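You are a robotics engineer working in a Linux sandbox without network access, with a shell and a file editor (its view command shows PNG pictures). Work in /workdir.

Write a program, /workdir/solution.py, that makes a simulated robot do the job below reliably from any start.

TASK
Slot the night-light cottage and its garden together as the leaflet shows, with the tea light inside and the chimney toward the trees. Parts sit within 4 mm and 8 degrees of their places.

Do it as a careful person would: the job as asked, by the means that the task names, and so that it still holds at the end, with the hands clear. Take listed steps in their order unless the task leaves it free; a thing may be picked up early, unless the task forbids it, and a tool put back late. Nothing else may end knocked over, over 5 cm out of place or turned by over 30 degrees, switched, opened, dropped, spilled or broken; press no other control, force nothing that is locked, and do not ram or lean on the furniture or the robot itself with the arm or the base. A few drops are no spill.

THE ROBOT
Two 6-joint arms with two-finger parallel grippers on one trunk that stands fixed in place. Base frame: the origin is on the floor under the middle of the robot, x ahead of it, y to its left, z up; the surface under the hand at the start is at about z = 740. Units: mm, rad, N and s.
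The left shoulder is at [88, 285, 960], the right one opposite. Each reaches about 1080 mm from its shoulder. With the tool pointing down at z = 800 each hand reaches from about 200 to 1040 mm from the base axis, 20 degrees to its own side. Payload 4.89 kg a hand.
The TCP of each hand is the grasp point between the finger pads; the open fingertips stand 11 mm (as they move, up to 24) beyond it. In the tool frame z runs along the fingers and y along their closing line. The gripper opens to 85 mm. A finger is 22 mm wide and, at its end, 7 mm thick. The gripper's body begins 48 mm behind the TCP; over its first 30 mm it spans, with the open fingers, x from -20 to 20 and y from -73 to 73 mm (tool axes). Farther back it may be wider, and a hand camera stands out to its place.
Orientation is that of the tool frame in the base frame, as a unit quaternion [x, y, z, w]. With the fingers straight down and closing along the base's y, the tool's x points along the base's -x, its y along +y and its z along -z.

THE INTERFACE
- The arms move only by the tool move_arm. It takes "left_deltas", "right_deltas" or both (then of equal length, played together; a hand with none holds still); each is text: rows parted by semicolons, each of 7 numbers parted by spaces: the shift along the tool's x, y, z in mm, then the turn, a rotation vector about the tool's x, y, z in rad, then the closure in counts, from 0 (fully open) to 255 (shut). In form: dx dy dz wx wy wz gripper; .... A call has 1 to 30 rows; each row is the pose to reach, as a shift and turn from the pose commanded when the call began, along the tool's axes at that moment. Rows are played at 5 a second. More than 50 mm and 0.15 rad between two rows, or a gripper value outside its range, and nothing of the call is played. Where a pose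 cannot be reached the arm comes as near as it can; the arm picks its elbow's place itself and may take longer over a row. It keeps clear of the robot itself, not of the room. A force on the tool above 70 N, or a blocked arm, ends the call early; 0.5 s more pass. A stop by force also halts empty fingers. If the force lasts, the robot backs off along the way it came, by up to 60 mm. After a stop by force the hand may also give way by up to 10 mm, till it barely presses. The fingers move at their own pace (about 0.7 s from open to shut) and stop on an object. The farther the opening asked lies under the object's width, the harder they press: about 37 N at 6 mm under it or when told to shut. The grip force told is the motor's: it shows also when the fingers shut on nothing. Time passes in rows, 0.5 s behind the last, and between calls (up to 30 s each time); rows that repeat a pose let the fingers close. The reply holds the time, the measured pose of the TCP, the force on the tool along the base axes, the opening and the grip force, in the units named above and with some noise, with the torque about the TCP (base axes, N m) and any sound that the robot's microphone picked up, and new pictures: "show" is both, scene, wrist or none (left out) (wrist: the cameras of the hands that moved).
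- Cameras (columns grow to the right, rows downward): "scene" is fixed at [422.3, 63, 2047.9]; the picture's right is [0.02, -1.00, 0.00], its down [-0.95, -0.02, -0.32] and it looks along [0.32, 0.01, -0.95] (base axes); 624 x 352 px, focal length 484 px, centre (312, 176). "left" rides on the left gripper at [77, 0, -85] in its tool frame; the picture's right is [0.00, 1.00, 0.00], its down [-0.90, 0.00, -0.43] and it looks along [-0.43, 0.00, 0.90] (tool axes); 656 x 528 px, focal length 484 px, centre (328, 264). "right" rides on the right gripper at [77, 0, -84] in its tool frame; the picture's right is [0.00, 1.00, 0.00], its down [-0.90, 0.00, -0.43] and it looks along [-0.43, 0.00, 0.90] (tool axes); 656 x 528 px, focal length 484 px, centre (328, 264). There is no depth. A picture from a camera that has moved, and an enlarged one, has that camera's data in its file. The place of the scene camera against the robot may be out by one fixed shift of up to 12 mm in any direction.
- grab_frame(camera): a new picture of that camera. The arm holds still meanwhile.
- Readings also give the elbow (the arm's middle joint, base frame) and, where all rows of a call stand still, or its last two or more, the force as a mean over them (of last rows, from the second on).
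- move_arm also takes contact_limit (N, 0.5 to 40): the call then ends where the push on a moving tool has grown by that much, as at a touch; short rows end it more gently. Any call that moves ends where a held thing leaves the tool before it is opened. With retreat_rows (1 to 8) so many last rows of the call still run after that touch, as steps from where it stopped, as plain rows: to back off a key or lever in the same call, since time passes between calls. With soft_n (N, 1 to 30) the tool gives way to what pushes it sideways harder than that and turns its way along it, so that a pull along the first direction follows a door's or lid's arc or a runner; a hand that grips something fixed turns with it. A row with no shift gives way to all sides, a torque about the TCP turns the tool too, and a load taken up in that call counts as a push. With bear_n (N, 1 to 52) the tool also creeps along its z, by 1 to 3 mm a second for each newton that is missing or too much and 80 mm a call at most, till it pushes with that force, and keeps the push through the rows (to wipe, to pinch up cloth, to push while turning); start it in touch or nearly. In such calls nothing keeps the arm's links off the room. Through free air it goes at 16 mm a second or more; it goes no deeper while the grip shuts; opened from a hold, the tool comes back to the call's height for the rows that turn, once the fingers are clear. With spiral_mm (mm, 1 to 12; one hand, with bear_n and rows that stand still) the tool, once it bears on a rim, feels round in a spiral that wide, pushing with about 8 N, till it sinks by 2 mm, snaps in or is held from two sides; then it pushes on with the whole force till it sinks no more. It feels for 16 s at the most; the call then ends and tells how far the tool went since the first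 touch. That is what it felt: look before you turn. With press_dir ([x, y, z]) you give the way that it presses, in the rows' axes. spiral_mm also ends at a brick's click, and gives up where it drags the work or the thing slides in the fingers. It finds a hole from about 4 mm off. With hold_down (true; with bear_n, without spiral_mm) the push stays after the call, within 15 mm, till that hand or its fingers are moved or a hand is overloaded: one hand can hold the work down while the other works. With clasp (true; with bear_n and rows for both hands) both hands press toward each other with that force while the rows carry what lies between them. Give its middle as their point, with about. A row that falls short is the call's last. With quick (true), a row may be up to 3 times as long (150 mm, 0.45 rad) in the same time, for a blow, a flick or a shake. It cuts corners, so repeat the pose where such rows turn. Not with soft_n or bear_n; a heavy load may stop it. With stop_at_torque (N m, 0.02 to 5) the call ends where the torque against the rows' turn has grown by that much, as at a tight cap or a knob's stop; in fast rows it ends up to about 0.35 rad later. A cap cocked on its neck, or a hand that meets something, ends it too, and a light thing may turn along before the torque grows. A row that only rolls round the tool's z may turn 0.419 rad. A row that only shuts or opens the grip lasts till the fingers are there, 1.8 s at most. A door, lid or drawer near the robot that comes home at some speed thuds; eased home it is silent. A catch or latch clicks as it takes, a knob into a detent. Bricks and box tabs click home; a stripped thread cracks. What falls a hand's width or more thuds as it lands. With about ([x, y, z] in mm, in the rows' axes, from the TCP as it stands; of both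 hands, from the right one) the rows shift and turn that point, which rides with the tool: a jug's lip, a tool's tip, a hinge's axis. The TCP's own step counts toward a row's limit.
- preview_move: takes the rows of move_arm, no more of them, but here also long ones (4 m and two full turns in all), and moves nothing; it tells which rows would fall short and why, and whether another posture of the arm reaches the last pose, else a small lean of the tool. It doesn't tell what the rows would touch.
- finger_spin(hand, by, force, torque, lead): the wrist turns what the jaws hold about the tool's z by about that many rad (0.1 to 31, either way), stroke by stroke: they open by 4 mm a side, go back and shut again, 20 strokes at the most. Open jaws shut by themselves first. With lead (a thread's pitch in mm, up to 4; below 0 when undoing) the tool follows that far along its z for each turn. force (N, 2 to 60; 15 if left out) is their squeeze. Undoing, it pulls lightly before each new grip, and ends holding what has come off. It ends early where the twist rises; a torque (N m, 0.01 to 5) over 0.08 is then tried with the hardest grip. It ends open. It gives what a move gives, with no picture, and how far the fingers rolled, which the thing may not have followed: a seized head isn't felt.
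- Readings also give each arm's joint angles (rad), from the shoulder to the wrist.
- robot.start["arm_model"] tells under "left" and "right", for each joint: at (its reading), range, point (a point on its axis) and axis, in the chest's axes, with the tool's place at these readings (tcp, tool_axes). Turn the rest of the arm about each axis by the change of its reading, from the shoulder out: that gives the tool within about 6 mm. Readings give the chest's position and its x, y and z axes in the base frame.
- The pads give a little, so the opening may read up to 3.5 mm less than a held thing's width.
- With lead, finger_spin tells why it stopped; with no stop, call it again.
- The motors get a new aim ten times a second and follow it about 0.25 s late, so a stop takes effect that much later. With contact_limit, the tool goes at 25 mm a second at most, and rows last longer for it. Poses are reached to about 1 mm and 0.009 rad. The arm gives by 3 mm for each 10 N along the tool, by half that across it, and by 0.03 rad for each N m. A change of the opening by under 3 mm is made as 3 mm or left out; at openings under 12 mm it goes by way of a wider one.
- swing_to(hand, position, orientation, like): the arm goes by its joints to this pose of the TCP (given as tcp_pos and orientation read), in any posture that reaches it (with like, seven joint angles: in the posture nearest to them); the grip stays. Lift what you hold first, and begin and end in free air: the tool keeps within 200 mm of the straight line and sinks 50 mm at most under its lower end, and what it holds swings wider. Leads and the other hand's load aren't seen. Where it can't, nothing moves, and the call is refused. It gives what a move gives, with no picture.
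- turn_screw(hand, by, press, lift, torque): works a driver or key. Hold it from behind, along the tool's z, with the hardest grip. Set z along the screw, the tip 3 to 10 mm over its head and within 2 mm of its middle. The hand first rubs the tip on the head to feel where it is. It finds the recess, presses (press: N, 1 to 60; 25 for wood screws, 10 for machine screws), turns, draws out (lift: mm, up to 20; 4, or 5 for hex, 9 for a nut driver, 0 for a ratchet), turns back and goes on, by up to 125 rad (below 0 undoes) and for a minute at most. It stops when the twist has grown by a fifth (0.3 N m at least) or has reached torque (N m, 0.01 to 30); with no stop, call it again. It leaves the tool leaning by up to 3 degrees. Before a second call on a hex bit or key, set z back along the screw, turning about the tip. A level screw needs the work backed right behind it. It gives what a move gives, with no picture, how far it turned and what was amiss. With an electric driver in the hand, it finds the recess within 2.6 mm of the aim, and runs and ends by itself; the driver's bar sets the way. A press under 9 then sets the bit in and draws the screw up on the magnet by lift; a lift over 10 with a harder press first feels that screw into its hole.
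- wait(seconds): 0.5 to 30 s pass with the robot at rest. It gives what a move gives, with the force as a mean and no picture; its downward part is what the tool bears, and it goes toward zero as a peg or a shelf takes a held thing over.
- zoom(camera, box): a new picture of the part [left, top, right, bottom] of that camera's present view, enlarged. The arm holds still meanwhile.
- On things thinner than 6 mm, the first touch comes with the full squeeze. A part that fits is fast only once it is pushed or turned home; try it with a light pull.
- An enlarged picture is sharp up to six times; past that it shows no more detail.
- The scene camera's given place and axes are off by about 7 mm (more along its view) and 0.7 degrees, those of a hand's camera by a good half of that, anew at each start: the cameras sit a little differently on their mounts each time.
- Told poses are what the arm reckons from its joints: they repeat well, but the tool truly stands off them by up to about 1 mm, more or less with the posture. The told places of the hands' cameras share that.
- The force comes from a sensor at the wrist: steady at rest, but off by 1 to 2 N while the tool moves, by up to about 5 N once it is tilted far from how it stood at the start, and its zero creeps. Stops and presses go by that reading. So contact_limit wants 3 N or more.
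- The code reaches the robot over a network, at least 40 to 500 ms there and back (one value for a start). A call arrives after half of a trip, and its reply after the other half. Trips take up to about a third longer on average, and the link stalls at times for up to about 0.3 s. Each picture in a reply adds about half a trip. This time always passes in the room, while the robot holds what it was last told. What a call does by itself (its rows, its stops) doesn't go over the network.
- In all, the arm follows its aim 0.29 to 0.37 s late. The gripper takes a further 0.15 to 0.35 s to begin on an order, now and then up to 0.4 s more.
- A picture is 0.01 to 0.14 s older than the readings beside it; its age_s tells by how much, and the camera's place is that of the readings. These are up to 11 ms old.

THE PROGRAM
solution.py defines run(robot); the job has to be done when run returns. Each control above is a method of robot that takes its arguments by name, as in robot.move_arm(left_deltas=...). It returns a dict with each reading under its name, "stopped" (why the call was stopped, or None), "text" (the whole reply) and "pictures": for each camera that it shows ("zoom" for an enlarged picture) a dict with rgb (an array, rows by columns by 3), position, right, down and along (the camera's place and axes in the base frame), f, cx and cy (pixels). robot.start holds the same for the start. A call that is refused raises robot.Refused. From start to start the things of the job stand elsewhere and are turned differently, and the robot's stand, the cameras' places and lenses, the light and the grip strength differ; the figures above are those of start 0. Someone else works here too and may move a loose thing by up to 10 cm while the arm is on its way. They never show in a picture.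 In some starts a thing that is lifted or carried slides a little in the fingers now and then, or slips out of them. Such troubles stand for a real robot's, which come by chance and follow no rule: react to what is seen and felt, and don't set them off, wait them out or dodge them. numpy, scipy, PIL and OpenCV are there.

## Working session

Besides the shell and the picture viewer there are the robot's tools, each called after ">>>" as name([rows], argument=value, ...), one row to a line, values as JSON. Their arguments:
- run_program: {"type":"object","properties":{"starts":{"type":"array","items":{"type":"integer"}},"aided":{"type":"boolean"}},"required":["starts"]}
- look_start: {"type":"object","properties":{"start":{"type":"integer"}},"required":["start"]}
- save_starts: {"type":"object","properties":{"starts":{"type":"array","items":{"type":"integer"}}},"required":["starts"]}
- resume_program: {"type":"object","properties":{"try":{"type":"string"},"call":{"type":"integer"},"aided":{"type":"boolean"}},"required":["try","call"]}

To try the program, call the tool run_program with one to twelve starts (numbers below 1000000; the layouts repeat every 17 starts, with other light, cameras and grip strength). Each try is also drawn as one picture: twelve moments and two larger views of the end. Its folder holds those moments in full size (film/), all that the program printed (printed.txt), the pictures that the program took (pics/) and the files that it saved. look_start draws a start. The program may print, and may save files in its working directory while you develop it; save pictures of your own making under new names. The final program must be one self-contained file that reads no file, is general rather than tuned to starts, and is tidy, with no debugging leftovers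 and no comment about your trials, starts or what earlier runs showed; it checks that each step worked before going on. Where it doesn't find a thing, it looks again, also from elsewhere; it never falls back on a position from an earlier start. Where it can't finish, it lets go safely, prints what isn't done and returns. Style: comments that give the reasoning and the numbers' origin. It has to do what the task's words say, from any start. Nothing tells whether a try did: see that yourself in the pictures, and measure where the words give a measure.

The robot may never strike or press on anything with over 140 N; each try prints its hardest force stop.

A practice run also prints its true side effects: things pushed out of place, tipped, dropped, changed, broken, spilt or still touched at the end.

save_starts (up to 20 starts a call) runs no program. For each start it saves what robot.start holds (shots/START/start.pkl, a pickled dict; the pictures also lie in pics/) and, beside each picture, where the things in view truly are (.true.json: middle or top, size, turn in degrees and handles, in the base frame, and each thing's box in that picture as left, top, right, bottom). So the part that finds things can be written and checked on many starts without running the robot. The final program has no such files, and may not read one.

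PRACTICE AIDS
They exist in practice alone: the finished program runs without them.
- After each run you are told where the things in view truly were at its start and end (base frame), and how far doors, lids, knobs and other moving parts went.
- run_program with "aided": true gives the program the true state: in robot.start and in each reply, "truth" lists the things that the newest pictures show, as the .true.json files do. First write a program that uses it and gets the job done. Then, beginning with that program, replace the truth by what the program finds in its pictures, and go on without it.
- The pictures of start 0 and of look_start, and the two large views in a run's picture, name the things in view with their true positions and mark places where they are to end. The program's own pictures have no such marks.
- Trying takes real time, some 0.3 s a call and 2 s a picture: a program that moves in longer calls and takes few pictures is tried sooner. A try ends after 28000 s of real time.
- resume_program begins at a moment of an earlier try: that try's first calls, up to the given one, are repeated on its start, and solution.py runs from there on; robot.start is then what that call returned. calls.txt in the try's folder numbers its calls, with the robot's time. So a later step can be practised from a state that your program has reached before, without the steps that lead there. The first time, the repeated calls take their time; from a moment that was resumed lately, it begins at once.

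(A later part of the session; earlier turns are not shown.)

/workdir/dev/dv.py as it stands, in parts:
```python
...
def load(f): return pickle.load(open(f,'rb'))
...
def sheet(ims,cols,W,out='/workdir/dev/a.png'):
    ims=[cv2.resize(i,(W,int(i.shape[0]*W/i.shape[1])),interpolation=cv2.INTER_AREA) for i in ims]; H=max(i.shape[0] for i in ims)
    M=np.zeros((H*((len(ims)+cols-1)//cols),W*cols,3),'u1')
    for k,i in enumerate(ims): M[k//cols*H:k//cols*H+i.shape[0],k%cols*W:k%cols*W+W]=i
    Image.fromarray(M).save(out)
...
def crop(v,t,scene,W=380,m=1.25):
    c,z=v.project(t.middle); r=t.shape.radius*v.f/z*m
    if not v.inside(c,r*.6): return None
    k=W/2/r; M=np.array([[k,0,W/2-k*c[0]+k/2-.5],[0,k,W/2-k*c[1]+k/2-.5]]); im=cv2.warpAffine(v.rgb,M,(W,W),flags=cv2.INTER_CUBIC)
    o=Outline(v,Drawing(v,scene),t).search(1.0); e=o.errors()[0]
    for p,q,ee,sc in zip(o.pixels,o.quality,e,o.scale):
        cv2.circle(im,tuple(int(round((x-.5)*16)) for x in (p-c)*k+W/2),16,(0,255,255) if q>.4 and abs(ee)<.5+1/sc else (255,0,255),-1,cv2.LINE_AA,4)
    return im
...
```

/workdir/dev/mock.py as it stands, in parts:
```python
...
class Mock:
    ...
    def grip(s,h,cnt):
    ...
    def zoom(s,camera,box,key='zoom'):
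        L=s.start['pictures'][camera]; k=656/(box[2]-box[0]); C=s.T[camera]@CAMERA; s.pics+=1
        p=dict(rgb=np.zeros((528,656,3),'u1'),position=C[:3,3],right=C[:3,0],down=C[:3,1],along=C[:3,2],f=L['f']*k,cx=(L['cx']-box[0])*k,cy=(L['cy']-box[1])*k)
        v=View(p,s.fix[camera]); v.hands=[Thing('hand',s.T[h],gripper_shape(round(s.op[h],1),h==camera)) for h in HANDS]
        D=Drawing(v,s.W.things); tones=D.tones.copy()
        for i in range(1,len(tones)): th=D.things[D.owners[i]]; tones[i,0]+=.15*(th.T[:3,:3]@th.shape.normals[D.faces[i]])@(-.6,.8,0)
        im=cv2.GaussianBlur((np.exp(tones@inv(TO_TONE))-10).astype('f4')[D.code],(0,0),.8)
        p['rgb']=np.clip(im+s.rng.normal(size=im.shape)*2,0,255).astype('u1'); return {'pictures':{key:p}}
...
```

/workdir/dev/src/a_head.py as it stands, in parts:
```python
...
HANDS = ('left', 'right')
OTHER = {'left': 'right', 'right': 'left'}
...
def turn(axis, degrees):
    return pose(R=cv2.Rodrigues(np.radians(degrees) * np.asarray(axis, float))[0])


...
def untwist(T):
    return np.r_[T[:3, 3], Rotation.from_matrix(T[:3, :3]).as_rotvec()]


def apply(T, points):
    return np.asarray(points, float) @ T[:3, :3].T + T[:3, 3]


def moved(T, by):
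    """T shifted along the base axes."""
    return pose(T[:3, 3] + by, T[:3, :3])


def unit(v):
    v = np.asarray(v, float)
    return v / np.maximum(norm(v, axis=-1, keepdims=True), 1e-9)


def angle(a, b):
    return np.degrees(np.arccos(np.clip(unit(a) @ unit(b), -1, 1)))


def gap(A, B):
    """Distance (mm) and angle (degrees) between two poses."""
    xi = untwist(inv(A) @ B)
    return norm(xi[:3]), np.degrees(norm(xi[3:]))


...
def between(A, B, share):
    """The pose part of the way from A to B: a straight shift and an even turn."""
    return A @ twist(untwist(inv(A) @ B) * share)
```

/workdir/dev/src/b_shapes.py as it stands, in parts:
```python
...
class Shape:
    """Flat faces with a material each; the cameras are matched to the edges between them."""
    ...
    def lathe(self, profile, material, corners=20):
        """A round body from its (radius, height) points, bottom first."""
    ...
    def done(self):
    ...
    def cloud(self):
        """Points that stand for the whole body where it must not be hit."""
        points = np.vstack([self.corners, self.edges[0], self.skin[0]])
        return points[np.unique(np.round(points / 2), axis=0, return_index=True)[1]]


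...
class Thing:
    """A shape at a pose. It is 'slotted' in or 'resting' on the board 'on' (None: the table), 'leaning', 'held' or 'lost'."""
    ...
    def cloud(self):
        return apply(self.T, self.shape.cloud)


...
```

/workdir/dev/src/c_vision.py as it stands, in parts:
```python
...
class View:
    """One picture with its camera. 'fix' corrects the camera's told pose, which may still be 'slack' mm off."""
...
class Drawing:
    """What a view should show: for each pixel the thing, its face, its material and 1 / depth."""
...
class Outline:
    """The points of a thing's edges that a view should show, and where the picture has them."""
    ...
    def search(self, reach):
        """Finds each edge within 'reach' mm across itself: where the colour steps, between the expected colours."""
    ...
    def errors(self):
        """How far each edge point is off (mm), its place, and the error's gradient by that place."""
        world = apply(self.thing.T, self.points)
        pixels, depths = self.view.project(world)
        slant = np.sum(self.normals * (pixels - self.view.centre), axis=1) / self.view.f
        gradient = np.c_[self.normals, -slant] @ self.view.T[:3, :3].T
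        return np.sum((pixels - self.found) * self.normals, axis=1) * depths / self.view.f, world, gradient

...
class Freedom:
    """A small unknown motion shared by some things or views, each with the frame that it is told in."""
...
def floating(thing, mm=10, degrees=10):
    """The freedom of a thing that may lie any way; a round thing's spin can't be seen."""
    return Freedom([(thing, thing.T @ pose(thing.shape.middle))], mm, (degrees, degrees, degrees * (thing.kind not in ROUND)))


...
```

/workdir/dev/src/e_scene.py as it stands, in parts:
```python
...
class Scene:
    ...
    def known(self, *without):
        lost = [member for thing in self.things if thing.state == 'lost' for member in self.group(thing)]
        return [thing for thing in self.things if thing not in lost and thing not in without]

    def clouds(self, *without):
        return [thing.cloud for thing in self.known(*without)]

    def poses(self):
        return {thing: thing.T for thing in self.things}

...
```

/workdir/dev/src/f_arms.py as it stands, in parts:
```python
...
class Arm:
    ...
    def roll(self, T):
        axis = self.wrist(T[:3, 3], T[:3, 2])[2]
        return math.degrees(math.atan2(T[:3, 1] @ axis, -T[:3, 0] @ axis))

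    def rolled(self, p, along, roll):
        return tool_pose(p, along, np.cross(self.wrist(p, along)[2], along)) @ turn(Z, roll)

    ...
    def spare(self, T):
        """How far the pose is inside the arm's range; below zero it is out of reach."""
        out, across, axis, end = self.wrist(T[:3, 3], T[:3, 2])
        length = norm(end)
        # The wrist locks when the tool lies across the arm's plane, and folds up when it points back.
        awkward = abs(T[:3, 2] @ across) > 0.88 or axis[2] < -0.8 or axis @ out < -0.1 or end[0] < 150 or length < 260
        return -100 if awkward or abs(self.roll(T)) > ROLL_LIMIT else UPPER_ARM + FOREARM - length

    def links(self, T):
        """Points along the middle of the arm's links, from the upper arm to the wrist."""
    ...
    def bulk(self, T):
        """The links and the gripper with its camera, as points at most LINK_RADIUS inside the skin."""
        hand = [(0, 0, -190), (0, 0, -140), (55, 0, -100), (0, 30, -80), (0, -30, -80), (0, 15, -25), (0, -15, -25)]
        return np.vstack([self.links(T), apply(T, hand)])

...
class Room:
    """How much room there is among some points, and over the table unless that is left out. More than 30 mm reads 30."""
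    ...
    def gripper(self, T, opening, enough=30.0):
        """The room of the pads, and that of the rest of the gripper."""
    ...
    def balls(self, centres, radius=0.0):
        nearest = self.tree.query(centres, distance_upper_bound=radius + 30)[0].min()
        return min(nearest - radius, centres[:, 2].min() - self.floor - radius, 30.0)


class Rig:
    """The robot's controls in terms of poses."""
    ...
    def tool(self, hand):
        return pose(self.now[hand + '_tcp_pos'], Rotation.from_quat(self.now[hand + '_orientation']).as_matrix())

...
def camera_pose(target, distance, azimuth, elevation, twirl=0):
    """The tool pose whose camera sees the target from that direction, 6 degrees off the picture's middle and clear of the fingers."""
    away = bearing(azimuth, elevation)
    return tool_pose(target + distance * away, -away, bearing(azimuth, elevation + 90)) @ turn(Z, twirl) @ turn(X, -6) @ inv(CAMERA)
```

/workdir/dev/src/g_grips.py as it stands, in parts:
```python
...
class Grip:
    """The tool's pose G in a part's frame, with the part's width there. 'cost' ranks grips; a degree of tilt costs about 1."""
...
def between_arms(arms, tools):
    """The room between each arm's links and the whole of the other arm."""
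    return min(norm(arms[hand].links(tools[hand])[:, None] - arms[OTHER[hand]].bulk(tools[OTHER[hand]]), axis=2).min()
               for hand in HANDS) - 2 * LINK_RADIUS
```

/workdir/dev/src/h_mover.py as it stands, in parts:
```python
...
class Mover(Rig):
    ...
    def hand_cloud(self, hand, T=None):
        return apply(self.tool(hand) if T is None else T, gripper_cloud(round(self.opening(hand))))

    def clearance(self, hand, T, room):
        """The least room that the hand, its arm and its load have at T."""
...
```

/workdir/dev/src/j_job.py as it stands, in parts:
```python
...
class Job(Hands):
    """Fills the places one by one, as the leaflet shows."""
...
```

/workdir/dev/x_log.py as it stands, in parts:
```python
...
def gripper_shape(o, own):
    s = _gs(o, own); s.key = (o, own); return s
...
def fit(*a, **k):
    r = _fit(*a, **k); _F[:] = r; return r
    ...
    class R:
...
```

```bash
cd /workdir/dev; cat > rs.py <<'E'
from dv import *
class Fake:
    def __init__(s): s.start=load('/workdir/shots/0/start.pkl')
def revive(f):
    st,V,ti=load(f); j=Job(Fake()); S=j.scene.things
    for t,(k,T,s,on) in zip(S,st['things']): t.T,t.state,t.on=T,s,None if on is None else S[on]
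    j.fixes,j.casts,j.slack,j.counts,j.aims,j.now,j.front=st['fixes'],st['casts'],.7,st['counts'],st['aims'],st['now'],st['front']
    j.loads={h:(S[i],Grip(G,w)) for h,(i,G,w) in st['loads'].items()}; j.filled={j.places[p]:S[t] for p,t in st['filled'].items()}
    vs=[]
    for d in V:
        v=View(dict(rgb=d['rgb'],position=d['told'][:3,3],right=d['told'][:3,0],down=d['told'][:3,1],along=d['told'][:3,2],f=d['f'],cx=d['centre'][0],cy=d['centre'][1]),cast=d['cast'],slack=d['slack'])
        v.T,v.hand,v.tool=d['T'],d['hand'],d['tool']; v.hands=[Thing('hand',T,gripper_shape(*k)) for T,k in d['hands']]; vs.append(v)
    return j,vs,None if ti is None else S[ti]
E
cat > t14.py <<'E'
from rs import *
for f in ('014_start17/trouble_0216','014_start17/trouble_0479'):
    j,_,_=revive('../runs/%s.pkl'%f)
    print(f,j.now['left_joint angles'],j.now['left_tcp_pos'],j.now['text'][-700:])
    T=j.tool('left'); print(j.arms['left'].spare(T),j.arms['left'].roll(T),T[:3,2], j.now['right_tcp_pos'],between_arms(j.arms,{h:j.tool(h) for h in HANDS}))
j,_,_=revive('../runs/014_start22/trouble_0533.pkl')
h='right'; part,grip=j.loads[h]
room=Room(j.scene.clouds(part)+[j.hand_cloud('left')])
for z in range(0,120,10):
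    T=moved(j.aims[h],z*Z); print(z,room.gripper(T,22),room.balls(apply(T@inv(grip.G),part.shape.cloud[::3])),j.clearance(h,T,room))
print(j.robot.start['arm_model']['left']['range'])
E
python3 t14.py; grep -n -B3 -A3 TROUBLE ../runs/014_start17/log.txt | cut -c1-200; sed -n '212,218p;476,481p' ../runs/014_start17/calls.txt | cut -c1-300
```

```text
014_start17/trouble_0216 [0.295, 0.675, 0.0, 1.173, 1.841, 1.564, 0.03] [729.7, 75.4, 940.9] [-0.28, 0.59, 0.3]
left_ft_torque: [-0.06, 0.0, -0.01]
left_opening: 0.0
left_grip_force: 24.4
left_joint angles: [0.295, 0.675, 0.0, 1.173, 1.841, 1.564, 0.03]
left_elbow: [312.9, 335.9, 1290.9]
right_tcp_pos: [557.2, -366.1, 1044.9]
right_orientation: [0.004, 1.0, -0.005, -0.003]
right_wrist_force: [0.0, 0.1, 0.2]
right_mean force: [0.13, 0.22, 0.05]
right_ft_torque: [-0.05, -0.02, 0.0]
right_opening: 85.1
right_grip_force: 0.0
right_joint angles: [-0.157, 0.01, 0.0, 1.812, 1.817, 1.583, -0.15]
right_elbow: [65.1, -414.0, 1385.1]
left joints allow a turn about the tool's z of: [2.967, -2.967]
chest position: [-0.1, 0.2, 960.0]
chest axes: [[1.0, 0.0, 0.0], [0.0, 1.0, 0.0], [0.0, 0.0, 1.0]]
136.30165205624496 -1.7796822671430947 [-0.01 -0.   -1.  ] [557.2, -366.1, 1044.9] 344.5518612204919
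014_start17/trouble_0479 [0.778, 0.332, 0.0, 1.747, 2.499, 2.251, -0.005] [534.8, -23.1, 1040.4] [0.778, 0.332, 0.0, 1.747, 2.499, 2.251, -0.005]
left_elbow: [153.0, 318.0, 1362.1]
left hand out of reach, approached as far as the arm can: row 12 (row 12: the arm would meet the other arm; short by 8.0 mm and 0.017 rad)
right_tcp_pos: [695.7, 6.0, 935.7]
right_orientation: [-0.69, 0.712, -0.089, -0.095]
right_wrist_force: [0.6, -0.3, -1.0]
right_ft_torque: [-0.06, 0.07, -0.05]
right_opening: 4.8
right_grip_force: 28.7
right_joint angles: [0.485, 0.812, 0.0, 0.939, 1.614, 1.796, -1.038]
right_elbow: [329.2, -269.9, 1253.0]
left joints allow a turn about the tool's z of: [2.967, -2.967]
chest position: [-0.1, 0.2, 960.0]
chest axes: [[1.0, -0.0001, 0.0], [0.0001, 1.0, 0.0], [0.0, 0.0, 1.0]]
291.98768583116714 0.3298915163155626 [ 0.67  0.22 -0.71] [695.7, 6.0, 935.7] 33.21134763839143
0 (np.float64(4.437089146963926), np.float64(7.104660794396084)) 5.617558225348036 4.437089146963926
10 (np.float64(0.6411336846195077), np.float64(5.804627554500633)) 4.599071738506981 0.6411336846195077
20 (np.float64(3.6105959070790186), np.float64(11.5986392784922)) 4.279616294498249 3.6105959070790186
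30 (np.float64(11.301880122254431), np.float64(19.29137378947059)) 8.449712128295841 8.449712128295841
40 (np.float64(18.936446717909774), np.float64(22.25890973994549)) 7.81803875299556 7.81803875299556
50 (np.float64(26.534958248302665), np.float64(25.970065337028657)) 12.49554934692258 12.49554934692258
60 (np.float64(30.0), np.float64(30.0)) 19.57427680441648 19.57427680441648
70 (np.float64(30.0), np.float64(30.0)) 26.61579438887441 26.61579438887441
80 (np.float64(30.0), np.float64(30.0)) 30.0 30.0
90 (np.float64(30.0), np.float64(30.0)) 30.0 30.0
100 (np.float64(30.0), np.float64(30.0)) 30.0 30.0
110 (np.float64(30.0), np.float64(30.0)) 30.0 30.0
[[-2.96706, 2.96706], [-1.65806, 1.95477], [0.0, 0.0], [0.03491, 2.86234], [-1.15192, 4.76475], [-2.96706, 2.96706], [-3.05433, 3.05433]]
48- 461 #200  seat roof True [ 0.6  0.2  0.   0.   0.  -0.1] 0.92/3132
49- 461 #200 ===== chimney
50- 480 #205 DRAG base [-80. -10.   0.]
51: 521 #216 TROUBLE in travel the left hand was held up on its way 0.97/1744 0.86/120 0.00/0 0.81/92 | None [0.0, 85.1]
52- 548 #223 take chimney resting [ 988.5 -160.4  762. ] tilt 0 right cost 35 tool tilt 14 w 20
53- 566 #229  closed 20.0 off [-0.8  0.5 -0.3] [-0.1, 1.0, 0.4]
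54- 583 #235  find base True resting [ -0.8 -10.1   0. ] tilt 0
55- 583 #235  moved base [ 9.9 -2.   0.  -0.   0.  -9.3]
56: 583 #235 TROUBLE in fit_in the base has been moved 0.91/2195 0.61/119 0.70/125 0.64/46 | None [85.1, 20.0]
57- 590 #239  gauge 0.92/368 slid [ 1.1 -0.6  0.2 -0.2  0.  -0.7]
58- 593 #242  gauge 0.97/380 0.88/1313 0.93/864 slid [-0.   0.3 -0.   0.2 -0.   0.6]
59- 599 #246   touch [-0.1  0.5 -0.3  0.2  0.1 -0.1] [0.3, 0.5, 1.5]  the force on the tool changed by as much as  depth 21.3
--
117-1041 #466 ===== fence 3
118-1054 #470 take fence slotted [ 855.4 -196.6  762.7] tilt 0 right cost 37 tool tilt 15 w 5.0
119-1068 #476  closed 4.8 off [0.1 0.7 0.3] [0.4, 0.2, -0.5]
120:1077 #479 TROUBLE in travel the left hand was held up on its way 0.91/216 | None [85.1, 4.8]
121-1082 #483  gauge 0.89/518 slid [-0.  -0.2 -0.2 -0.4 -0.1 -0.2]
122-1086 #486  gauge 0.91/538 0.95/1251 slid [-0.1  0.  -0.3  0.2  0.1 -0.1]
123-1091 #490   touch [-0.4 -0.4 -0.1  0.   0.  -0. ] [0.2, 0.1, 0.8]  the force on the tool changed by as much as  depth 10.5
212 506.6 s grab_frame
213 509.6 s move_arm
214 516.3 s move_arm
215 518.0 s move_arm
216 521.7 s move_arm
217 526.3 s move_arm
218 532.9 s move_arm
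476 1068.1 s move_arm
477 1069.6 s move_arm
478 1073.6 s move_arm
479 1077.2 s move_arm
480 1078.5 s move_arm
481 1082.6 s move_arm
```

```bash
cd /workdir/dev; cat build.sh; cat > x_prev.py <<'E'

import pickle
def run(robot):
    rig = Rig(robot); rng = np.random.default_rng(1); out = []
    def rows(h, Ts): return ';'.join(' '.join('%.4f' % v for v in untwist(inv(rig.aims[h]) @ T)) + ' 0' for T in Ts)
    while len(out) < 700:
        if len(out) % 2:
            h = HANDS[rng.integers(2)]; p = np.array([rng.uniform(650, 950), rng.uniform(-150, 150), rng.uniform(790, 950)])
            A = rig.arms[h].rolled(p, unit(-Z + np.r_[rng.normal(size=2) * .2, 0]), rng.uniform(-150, 150))
            B = camera_pose(p - Z * rng.uniform(20, 120), rng.uniform(230, 400), rng.uniform(0, 360), rng.uniform(25, 70), rng.choice([0, 45, -45]))
            if B[2, 2] > -.6: continue
            tools = {h: A, OTHER[h]: B}; kind = 'look'
        else:
            p = np.array([660., 0, 930]); R = (turn(Y, rng.uniform(-20, 15)) @ turn(X, rng.uniform(-20, 20)) @ turn(Z, rng.uniform(-50, 50)))[:3, :3]; a = np.radians(rng.uniform(20, 70)); d = rng.uniform(15, 45)
            tools = {}
            for h in HANDS:
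                al = R @ np.array([0, -rig.arms[h].side * np.sin(a), -np.cos(a)]); tools[h] = rig.arms[h].rolled(p - al * d, al, rng.uniform(-165, 165))
            kind = 'meet'
        m = between_arms(rig.arms, tools)
        if min(rig.arms[h].spare(tools[h]) for h in HANDS) < 5 or m < -10 or m > (90 if kind == 'look' else 300): continue
        way = {}
        for h in HANDS:
            far = moved(tools[h], 220 * Y * rig.arms[h].side)
            mid = rig.arms[h].rolled(between(rig.aims[h], far, .5)[:3, 3], unit(far[:3, 2] - Z), rig.arms[h].roll(tools[h]) / 2)
            way[h + '_deltas'] = rows(h, [mid, far, tools[h]])
        try: t = robot.preview_move(**way)['text']
        except robot.Refused as e: t = 'REFUSED %s' % e
        out.append((kind, tools, t))
    pickle.dump(out, open('prev.pkl', 'wb'))
E
./build.sh x_prev.py; python3 - <<'E'
from rs import *
j,_,_=revive('../runs/014_start17/trouble_0216.pkl'); print(gap(j.aims['left'],j.tool('left')), j.now['text'][:300])
E
```

```text
#!/bin/bash
# build.sh [extra files...] : joins dev/src into solution.py
cd /workdir; cat dev/src/*.py "$@" > solution.py; python3 -m py_compile solution.py && wc -l solution.py
2030 solution.py
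(np.float64(1.6077746776921858e-13), np.float64(1.4750369597459692e-15)) time_s: 521.7
left_tcp_pos: [729.7, 75.4, 940.9]
left_orientation: [0.131, 0.991, -0.003, -0.005]
left_wrist_force: [-0.1, 0.4, 0.4]
left_mean force: [-0.28, 0.59, 0.3]
left_ft_torque: [-0.06, 0.0, -0.01]
left_opening: 0.0
left_grip_force: 24.4
left_joint angles: [0.295, 0.675, 0.0, 1.173, 1.841, 1.cat: x_prev.py: No such file or directory
```

```bash
cd /workdir; dev/build.sh dev/x_prev.py
```

```text
2059 solution.py
```

>>> run_program(starts=[0])

```text
start 0: the program ran to its end; ended at 66 s after 700 calls; force stops 0; side effects: none; picture: runs/015_start0/film.png
truly, at the start (base frame, mm): cottage garden base middle [836.0, 76.0, 748.0], turned -83.0 degrees; battery tea light middle [821.0, 83.0, 773.0], turned 87.0 degrees; cottage door wall middle [832.0, 329.0, 778.0], turned -103.0 degrees; cottage window wall middle [872.0, 320.0, 778.0], turned -103.0 degrees; pink cottage gable middle [911.0, 311.0, 786.0], turned -103.0 degrees; pink cottage gable middle [950.0, 303.0, 786.0], turned -103.0 degrees; red cottage roof middle [716.0, 389.0, 771.0], turned 94.0 degrees; grey chimney middle [989.0, -160.0, 762.0], turned 20.0 degrees; green tree stem middle [935.0, -153.0, 781.0], turned -89.0 degrees; green tree crown middle [937.0, -237.0, 789.0], turned -89.0 degrees; teal tree stem middle [897.0, -238.0, 772.0], turned -89.0 degrees; teal tree crown middle [895.0, -154.0, 779.0], turned -89.0 degrees; white picket fence middle [815.0, -153.0, 762.0], turned -89.0 degrees; white picket fence middle [817.0, -243.0, 762.0], turned -89.0 degrees; white picket fence middle [856.0, -197.0, 762.0], turned -89.0 degrees; red toadstool middle [745.0, -86.0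, 757.0], turned -124.0 degrees
truly, at the end (base frame, mm): cottage garden base middle [836.0, 76.0, 748.0], turned -83.0 degrees; battery tea light middle [821.0, 83.0, 773.0], turned 87.0 degrees; cottage door wall middle [832.0, 329.0, 778.0], turned -103.0 degrees; cottage window wall middle [872.0, 320.0, 778.0], turned -103.0 degrees; pink cottage gable middle [911.0, 311.0, 786.0], turned -103.0 degrees; pink cottage gable middle [950.0, 303.0, 786.0], turned -103.0 degrees; red cottage roof middle [716.0, 389.0, 771.0], turned 94.0 degrees; grey chimney middle [989.0, -160.0, 762.0], turned 20.0 degrees; green tree stem middle [935.0, -153.0, 781.0], turned -89.0 degrees; green tree crown middle [937.0, -237.0, 789.0], turned -89.0 degrees; teal tree stem middle [897.0, -238.0, 772.0], turned -89.0 degrees; teal tree crown middle [895.0, -154.0, 779.0], turned -89.0 degrees; white picket fence middle [815.0, -153.0, 762.0], turned -89.0 degrees; white picket fence middle [817.0, -243.0, 762.0], turned -89.0 degrees; white picket fence middle [856.0, -197.0, 762.0], turned -89.0 degrees; red toadstool middle [745.0, -86.0, 757.0], turned -124.0 degrees
```

```bash
cd /workdir/dev; cat > t15.py <<'E'
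from rs import *
import re,collections
out=load('../runs/015_start0/prev.pkl'); j=Job(Fake())
print(collections.Counter(re.sub(r'[-\d.]+','#',t)[:230] for _,_,t in out).most_common(8))
for kind in ('look','meet'):
    M=[(between_arms(j.arms,tools),'other arm' in t,'row 3' in t) for k,tools,t in out if k==kind]; M=np.array(M)
    for lo in range(-10,150,10):
        s=M[(M[:,0]>=lo)&(M[:,0]<lo+10)]; print(kind,lo,len(s),int(s[:,1].sum()),int(s[:,2].sum()))
E
python3 t15.py
```

```text
[('every row is in reach', 641), ('left hand would fall short: row # (row #: the arm would meet the other arm; short by # mm and # rad; another posture of the arm reaches the last pose)\nright hand would fall short: row # (row #: the arm would meet the other arm; sh', 14), ('right hand would fall short: row # (row #: joint # at its end (# is at the shoulder); short by # mm and # rad; another posture of the arm reaches the last pose)', 10), ('left hand would fall short: row # (row #: the arm would meet the other arm; short by # mm and # rad; another posture of the arm reaches the last pose)', 10), ('right hand would fall short: row #, # (row #: joint # at its end (# is at the shoulder); short by # mm and # rad; another posture of the arm reaches the last pose)', 9), ('left hand would fall short: row #, # (row #: joint # at its end (# is at the shoulder); short by # mm and # rad; another posture of the arm reaches the last pose)', 7), ('left hand would fall short: row # (row #: joint # at its end (# is at the shoulder); short by # mm and # rad; another posture of the arm reaches the last pose)', 7), ('left hand would fall short: row #, # (row #: joint # at its end (# is at the shoulder); short by # mm and # rad; no clear posture reaches the last pose from here; it does with the tool turned by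 [#, #, #] rad about the base axes)', 1)]
look -10 50 19 19
look 0 40 2 2
look 10 44 2 3
look 20 39 0 1
look 30 34 0 0
look 40 29 1 1
look 50 27 0 0
look 60 26 0 0
look 70 23 0 0
look 80 38 0 0
look 90 0 0 0
look 100 0 0 0
look 110 0 0 0
look 120 0 0 0
look 130 0 0 0
look 140 0 0 0
meet -10 0 0 0
meet 0 0 0 0
meet 10 0 0 0
meet 20 0 0 0
meet 30 1 0 0
meet 40 5 0 0
meet 50 8 0 0
meet 60 21 0 0
meet 70 21 0 0
meet 80 18 0 0
meet 90 20 0 1
meet 100 24 0 2
meet 110 16 0 0
meet 120 22 0 0
meet 130 20 0 0
meet 140 20 0 0
```

```bash
cd /workdir/dev; cat > t15.py <<'E'
from rs import *
import re,collections
out=load('../runs/015_start0/prev.pkl'); j=Job(Fake())
def pairs(tools):
    a,b=[j.arms[h].bulk(tools[h]) for h in HANDS]; d=norm(a[:,None]-b,axis=2)-104; i=np.unravel_index(d.argmin(),d.shape); return int(d.min()),int(i[0]),int(i[1])
for k,tools,t in out:
    m=between_arms(j.arms,tools)
    if 'other arm' in t and m>0: print(k,int(m),pairs(tools),re.findall(r'short by [\d.]+',t))
    if 'joint' in t: print('   ',k,[(int(j.arms[h].roll(tools[h])),tools[h][:3,2].round(1)) for h in HANDS if h in t],t[:110].replace('would fall short','').replace('at its end (0 is at the shoulder)','')) if 'row 3' in t or '3 (' in t else 0
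j2,_,_=revive('../runs/014_start17/trouble_0479.pkl'); print(pairs({h:j2.tool(h) for h in HANDS}), len(j.arms['left'].links(j2.tool('left'))))
T={h:j2.tool(h) for h in HANDS}
a,b=[j.arms[h].bulk(T[h]) for h in HANDS]; print(a[16:].round(),b[9:].round())
E
python3 t15.py
```

```text
    meet [(-153, array([ 0.7,  0.6, -0.5]))] right hand : row 2, 3 (row 2: joint 6 at its end (1 is at the shoulder); short by 2.0 mm and 0
    look [(161, array([ 0. , -0.5, -0.9]))] left hand : row 2, 3 (row 2: joint 6 at its end (1 is at the shoulder); short by 3.0 mm and 0.
    look [(161, array([-0.1, -0.6, -0.8]))] left hand : row 2, 3 (row 2: joint 6 at its end (1 is at the shoulder); short by 6.0 mm and 0.
    look [(-166, array([-0.2,  0.5, -0.8]))] right hand : row 3 (row 3: joint 6 at its end (1 is at the shoulder); short by 189.0 mm and 0.
    look [(146, array([ 0.2,  0.2, -1. ]))] left hand : row 2, 3 (row 2: joint 6 at its end (1 is at the shoulder); short by 17.0 mm and 0
    meet [(-159, array([-0.1,  0.9, -0.5]))] right hand : row 2, 3 (row 2: joint 6 at its end (1 is at the shoulder); short by 5.0 mm and 0
    meet [(161, array([-0.1, -0. , -1. ]))] left hand : row 2, 3 (row 2: joint 6 at its end (1 is at the shoulder); short by 3.0 mm and 0.
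    meet [(-157, array([-0.1,  0.8, -0.6]))] right hand : row 2, 3 (row 2: joint 6 at its end (1 is at the shoulder); short by 4.0 mm and 0
    meet [(-157, array([ 0.2,  0.6, -0.8]))] right hand : row 2, 3 (row 2: joint 6 at its end (1 is at the shoulder); short by 3.0 mm and 0
    look [(167, array([ 0. , -0.3, -1. ]))] left hand : row 2, 3 (row 2: joint 6 at its end (1 is at the shoulder); short by 6.0 mm and 0.
    meet [(162, array([ 0.3, -0.2, -0.9]))] left hand : row 3 (row 3: joint 6 at its end (1 is at the shoulder); short by 222.0 mm and 0.0
    meet [(-151, array([ 0.4,  0.9, -0.2]))] right hand : row 3 (row 3: joint 6 at its end (1 is at the shoulder); short by 178.0 mm and 0.
    meet [(-163, array([ 0.2,  0.6, -0.7]))] right hand : row 3 (row 3: joint 6 at its end (1 is at the shoulder); short by 164.0 mm and 0.
    meet [(-164, array([ 0.2,  0.7, -0.7]))] right hand : row 3 (row 3: joint 6 at its end (1 is at the shoulder); short by 134.0 mm and 0.
look 8 (8, 25, 7) ['short by 36.0', 'short by 30.0']
    meet [(-157, array([ 0.5,  0.7, -0.5]))] right hand : row 3 (row 3: joint 6 at its end (1 is at the shoulder); short by 206.0 mm and 0.
    look [(-166, array([-0. ,  0.5, -0.9]))] right hand : row 2, 3 (row 2: joint 6 at its end (1 is at the shoulder); short by 9.0 mm and 0
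    meet [(-163, array([ 0.2,  0.3, -0.9]))] right hand : row 3 (row 3: joint 6 at its end (1 is at the shoulder); short by 211.0 mm and 0.
    meet [(-157, array([ 0.1,  0.7, -0.7]))] right hand : row 2, 3 (row 2: joint 6 at its end (1 is at the shoulder); short by 3.0 mm and 0
    meet [(163, array([ 0.7, -0.4, -0.6])), (-161, array([-0.4,  0.7, -0.5]))] left hand : row 3 (row 3: joint 6 at its end (1 is at the shoulder); short by 219.0 mm and 0.0
    meet [(-149, array([ 0.1,  0.8, -0.6]))] right hand : row 2, 3 (row 2: joint 6 at its end (1 is at the shoulder); short by 3.0 mm and 0
    meet [(160, array([ 0.5, -0.8, -0.2]))] left hand : row 3 (row 3: joint 6 at its end (1 is at the shoulder); short by 178.0 mm and 0.0
look 1 (-66, 31, 30) ['short by 56.0', 'short by 56.0']
    look [(-168, array([-0.1,  0.5, -0.8]))] right hand : row 2, 3 (row 2: joint 6 at its end (1 is at the shoulder); short by 12.0 mm and 
    meet [(-163, array([-0.3,  0.6, -0.7]))] right hand : row 2, 3 (row 2: joint 6 at its end (1 is at the shoulder); short by 3.0 mm and 0
look 44 (44, 7, 25) ['short by 10.0']
    meet [(160, array([ 0.1, -0.5, -0.9]))] left hand : row 2, 3 (row 2: joint 6 at its end (1 is at the shoulder); short by 6.0 mm and 0.
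look 14 (14, 22, 31) ['short by 23.0', 'short by 30.0']
    meet [(152, array([ 0.7, -0.7, -0.2]))] left hand : row 2, 3 (row 2: joint 6 at its end (1 is at the shoulder); short by 6.0 mm and 0.
    meet [(156, array([-0.2, -0.7, -0.7]))] left hand : row 2, 3 (row 2: joint 6 at its end (1 is at the shoulder); short by 4.0 mm and 0.
    look [(-168, array([-0.2, -0. , -1. ]))] right hand : row 3 (row 3: joint 6 at its end (1 is at the shoulder); short by 200.0 mm and 0.
look 11 (11, 22, 7) ['short by 19.0']
(33, 25, 7) 26
[[ 311.  173. 1243.]
 [ 341.  143. 1219.]
 [ 372.  113. 1195.]
 [ 402.   82. 1171.]
 [ 402.   82. 1171.]
 [ 355.   35. 1171.]
 [ 308.  -13. 1171.]
 [ 308.  -13. 1171.]
 [ 341.  -45. 1192.]
 [ 373.  -77. 1212.]
 [ 408.  -65. 1175.]
 [ 441.  -54. 1140.]
 [ 432.  -10. 1089.]
 [ 492.  -19. 1114.]
 [ 470.  -63. 1080.]
 [ 524.  -18. 1067.]
 [ 513.  -40. 1050.]] [[ 301. -217. 1253.]
 [ 332. -276. 1253.]
 [ 332. -276. 1253.]
 [ 375. -254. 1244.]
 [ 418. -231. 1235.]
 [ 460. -209. 1227.]
 [ 503. -186. 1218.]
 [ 546. -164. 1209.]
 [ 588. -141. 1200.]
 [ 631. -119. 1192.]
 [ 674.  -96. 1183.]
 [ 674.  -96. 1183.]
 [ 642.  -37. 1183.]
 [ 611.   22. 1183.]
 [ 611.   22. 1183.]
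 [ 655.   45. 1176.]
 [ 699.   68. 1169.]
 [ 698.   55. 1119.]
 [ 697.   42. 1071.]
 [ 695.  -21. 1047.]
 [ 667.   28. 1013.]
 [ 727.   26. 1013.]
 [ 681.   13.  960.]
 [ 711.   12.  960.]]
```

```bash
cd /workdir/dev; cat >> rs.py <<'E'
def pic(run,name,j):
    d=json.load(open('%s/pics/%s.json'%(run,name))); d['rgb']=np.array(Image.open('%s/pics/%s.png'%(run,name)).convert('RGB')); return d
E
cat ../runs/014_start22/pics/537_zoom.json; ls ../runs/014_start22/pics | grep png | tr '\n' ' ' | tail -c 900; grep -n -i "zoom\|grab" ../runs/014_start22/calls.txt | sed -n '95,125p' | tr '\n' ';'
```

```text
{"position": [370.2, 51.8, 972.4], "right": [0.5029, 0.8643, 0.0011], "down": [0.3575, -0.2091, 0.9102], "along": [0.7869, -0.4574, -0.4142], "f": 1411.4, "cx": 323.6, "cy": 414.2, "age_s": 0.12} 376_zoom.png 379_right.png 388_right.png 389_left.png 391_right.png 392_zoom.png 399_right.png 400_zoom.png 406_zoom.png 409_zoom.png 412_left.png 419_left.png 420_right.png 423_left.png 424_zoom.png 431_left.png 432_zoom.png 435_zoom.png 437_zoom.png 440_right.png 449_right.png 450_left.png 454_right.png 455_zoom.png 462_right.png 463_zoom.png 466_zoom.png 470_right.png 478_right.png 479_left.png 481_right.png 482_zoom.png 489_right.png 490_zoom.png 494_zoom.png 498_right.png 505_right.png 506_left.png 508_right.png 509_zoom.png 516_right.png 517_zoom.png 521_zoom.png 525_right.png 533_right.png 534_left.png 536_right.png 537_zoom.png 544_right.png 545_zoom.png 549_right.png 551_right.png 555_left.png 558_right.png 561_zoom.png 563_zoom.png 566_right.png 569_right.png 572_left.png 575_right.png 577_zoom.png 579_zoom.png 582_right.png 589_left.png 591_left.png 593_left.png 595_left.png 283:283 663.9 s grab_frame;290:290 681.4 s grab_frame;291:291 681.8 s grab_frame;293:293 685.5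 s grab_frame;294:294 685.7 s zoom;301:301 695.6 s grab_frame;302:302 695.8 s zoom;306:306 709.4 s zoom;309:309 717.7 s grab_frame;316:316 737.0 s grab_frame;317:317 737.3 s grab_frame;319:319 740.7 s grab_frame;320:320 741.0 s zoom;327:327 752.5 s grab_frame;328:328 752.7 s zoom;332:332 765.1 s zoom;335:335 773.2 s grab_frame;343:343 794.5 s grab_frame;344:344 794.8 s grab_frame;346:346 798.3 s grab_frame;347:347 798.6 s zoom;354:354 811.0 s grab_frame;355:355 811.3 s zoom;360:360 826.0 s zoom;363:363 837.0 s zoom;366:366 846.2 s grab_frame;373:373 864.2 s grab_frame;374:374 864.5 s grab_frame;376:376 868.4 s grab_frame;377:377 868.6 s zoom;384:384 878.1 s grab_frame;
```

```bash
cd /workdir/dev; cat > t16.py <<'E'
from rs import *
run='../runs/014_start22'; j,_,_=revive(run+'/step_0441.pkl'); ims=[]
toads=[t for t in j.scene.things if t.kind=='toadstool']
for p,t in j.filled.items():
    if t.kind=='toadstool': t.T=j.scene.base.T@p.T
for name,h in (('432_zoom','right'),('463_zoom','left'),('466_zoom','right'),('490_zoom','left'),('517_zoom','left'),('561_zoom','left')):
  best=None
  for h in HANDS:
    v=View(pic(run,name,j),j.fixes[h],j.casts[h],0); T0=j.scene.poses()
    s=fit([v],j.scene.known(),[j.scene.base],[Freedom([(v,v.T)],1,.15)],(3,1.5,1))[0][0]
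    if best is None or s>best[0]: best=s,v
  v=best[1]
  for t in toads:
    c=crop(v,t,j.scene.known(),330,1.2)
    if c is not None: ims.append(c); print(name,best[0])
sheet(ims[:8],4,330)
E
python3 t16.py
```

```text
432_zoom 0.9103937808526172
490_zoom 0.9011944034621676
517_zoom 0.810066651433036
561_zoom 0.8569096711380862
```

View /workdir/dev/a.png

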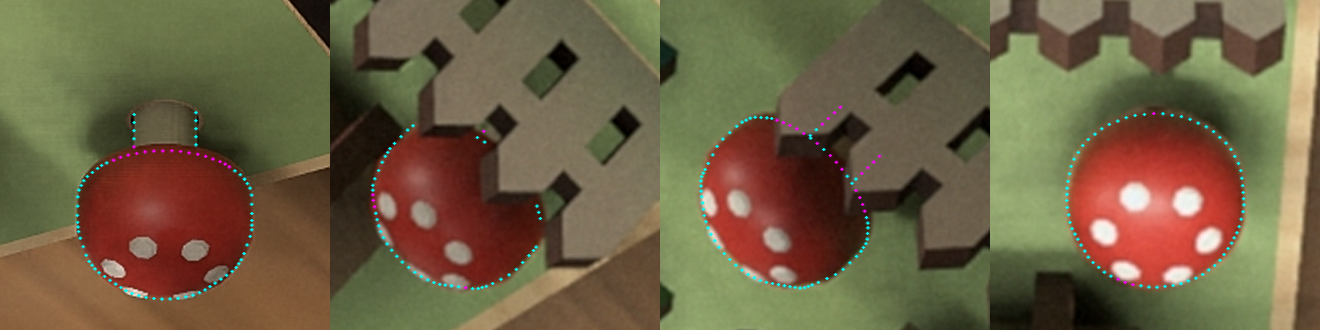

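```bash
cd /workdir/dev; cat > t16.py <<'E'
from rs import *
import os
data=[]
for run,st in (('../runs/014_start22','step_0441'),('../runs/014_start17','step_0440')):
  j,_,_=revive(run+'/%s.pkl'%st); toads=[t for t in j.scene.things if t.kind=='toadstool']
  for p,t in j.filled.items():
    if t.kind=='toadstool': t.T=j.scene.base.T@p.T
  for f in sorted(glob.glob(run+'/pics/*zoom.png')):
    name=os.path.basename(f)[:-4]
    if not 395<int(name[:3])<470: continue
    best=None
    for h in HANDS:
      v=View(pic(run,name,j),j.fixes[h],j.casts[h],0)
      s=fit([v],j.scene.known(),[j.scene.base],[Freedom([(v,v.T)],1,.15)],(3,1.5,1))[0][0]
      if best is None or s>best[0]: best=s,v
    v=best[1]
    for t in toads:
      s,l=fit([v],j.scene.known(),[t],[],(1.5,))[0]
      if best[0]>.7 and s>.6 and l>50: data.append((j,v,t,t.T)); print(name,round(s,2),int(l),int(90-angle(v.T[:3,3]-t.middle,Z)))
def shp(lo,r0,rs): return Shape().lathe([(3.2,0),(rs,1),(rs,lo)],'stalk',14).lathe([(r0,lo),(11,lo+.5),(11,26),(9.8,29.8),(6.6,32.8),(2,34.2)],'cap').done()
for lo,r0,rs in itertools.product((19.5,20,20.5,21,21.5),(10.5,),(4,4.3)):
    S=shp(lo,r0,rs); R=[]
    for j,v,t,T in data:
        t.shape=S; t.T=T; s,l=fit([v],j.scene.known(),[t],[floating(t,1.5,6)],(2,1,.8))[0]
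        o=Outline(v,Drawing(v,j.scene.known()),t).search(1.5); e=o.errors()[0]; R.append((s,angle(t.T[:3,2],Z),np.sqrt(np.average(np.minimum(e**2,1),weights=o.quality+1e-9)))); t.T=T
    print(lo,r0,rs,np.mean(R,0).round(3),np.array(R)[:,1].round(1))
E
python3 t16.py
```

```text
432_zoom 0.71 75 31
431_zoom 0.72 69 32
19.5 10.5 4 [0.89 5.33 0.25] [4.6 6.1]
19.5 10.5 4.3 [0.89 5.6  0.29] [4.6 6.6]
20 10.5 4 [0.89 2.5  0.24] [1.7 3.3]
20 10.5 4.3 [0.89 2.78 0.27] [1.7 3.9]
20.5 10.5 4 [0.89 1.19 0.24] [1.2 1.2]
20.5 10.5 4.3 [0.9  1.36 0.26] [1.3 1.4]
21 10.5 4 [0.89 2.96 0.23] [4.3 1.6]
21 10.5 4.3 [0.89 2.93 0.23] [4.2 1.6]
21.5 10.5 4 [0.88 5.32 0.23] [6.3 4.3]
21.5 10.5 4.3 [0.88 5.46 0.24] [6.3 4.6]
```

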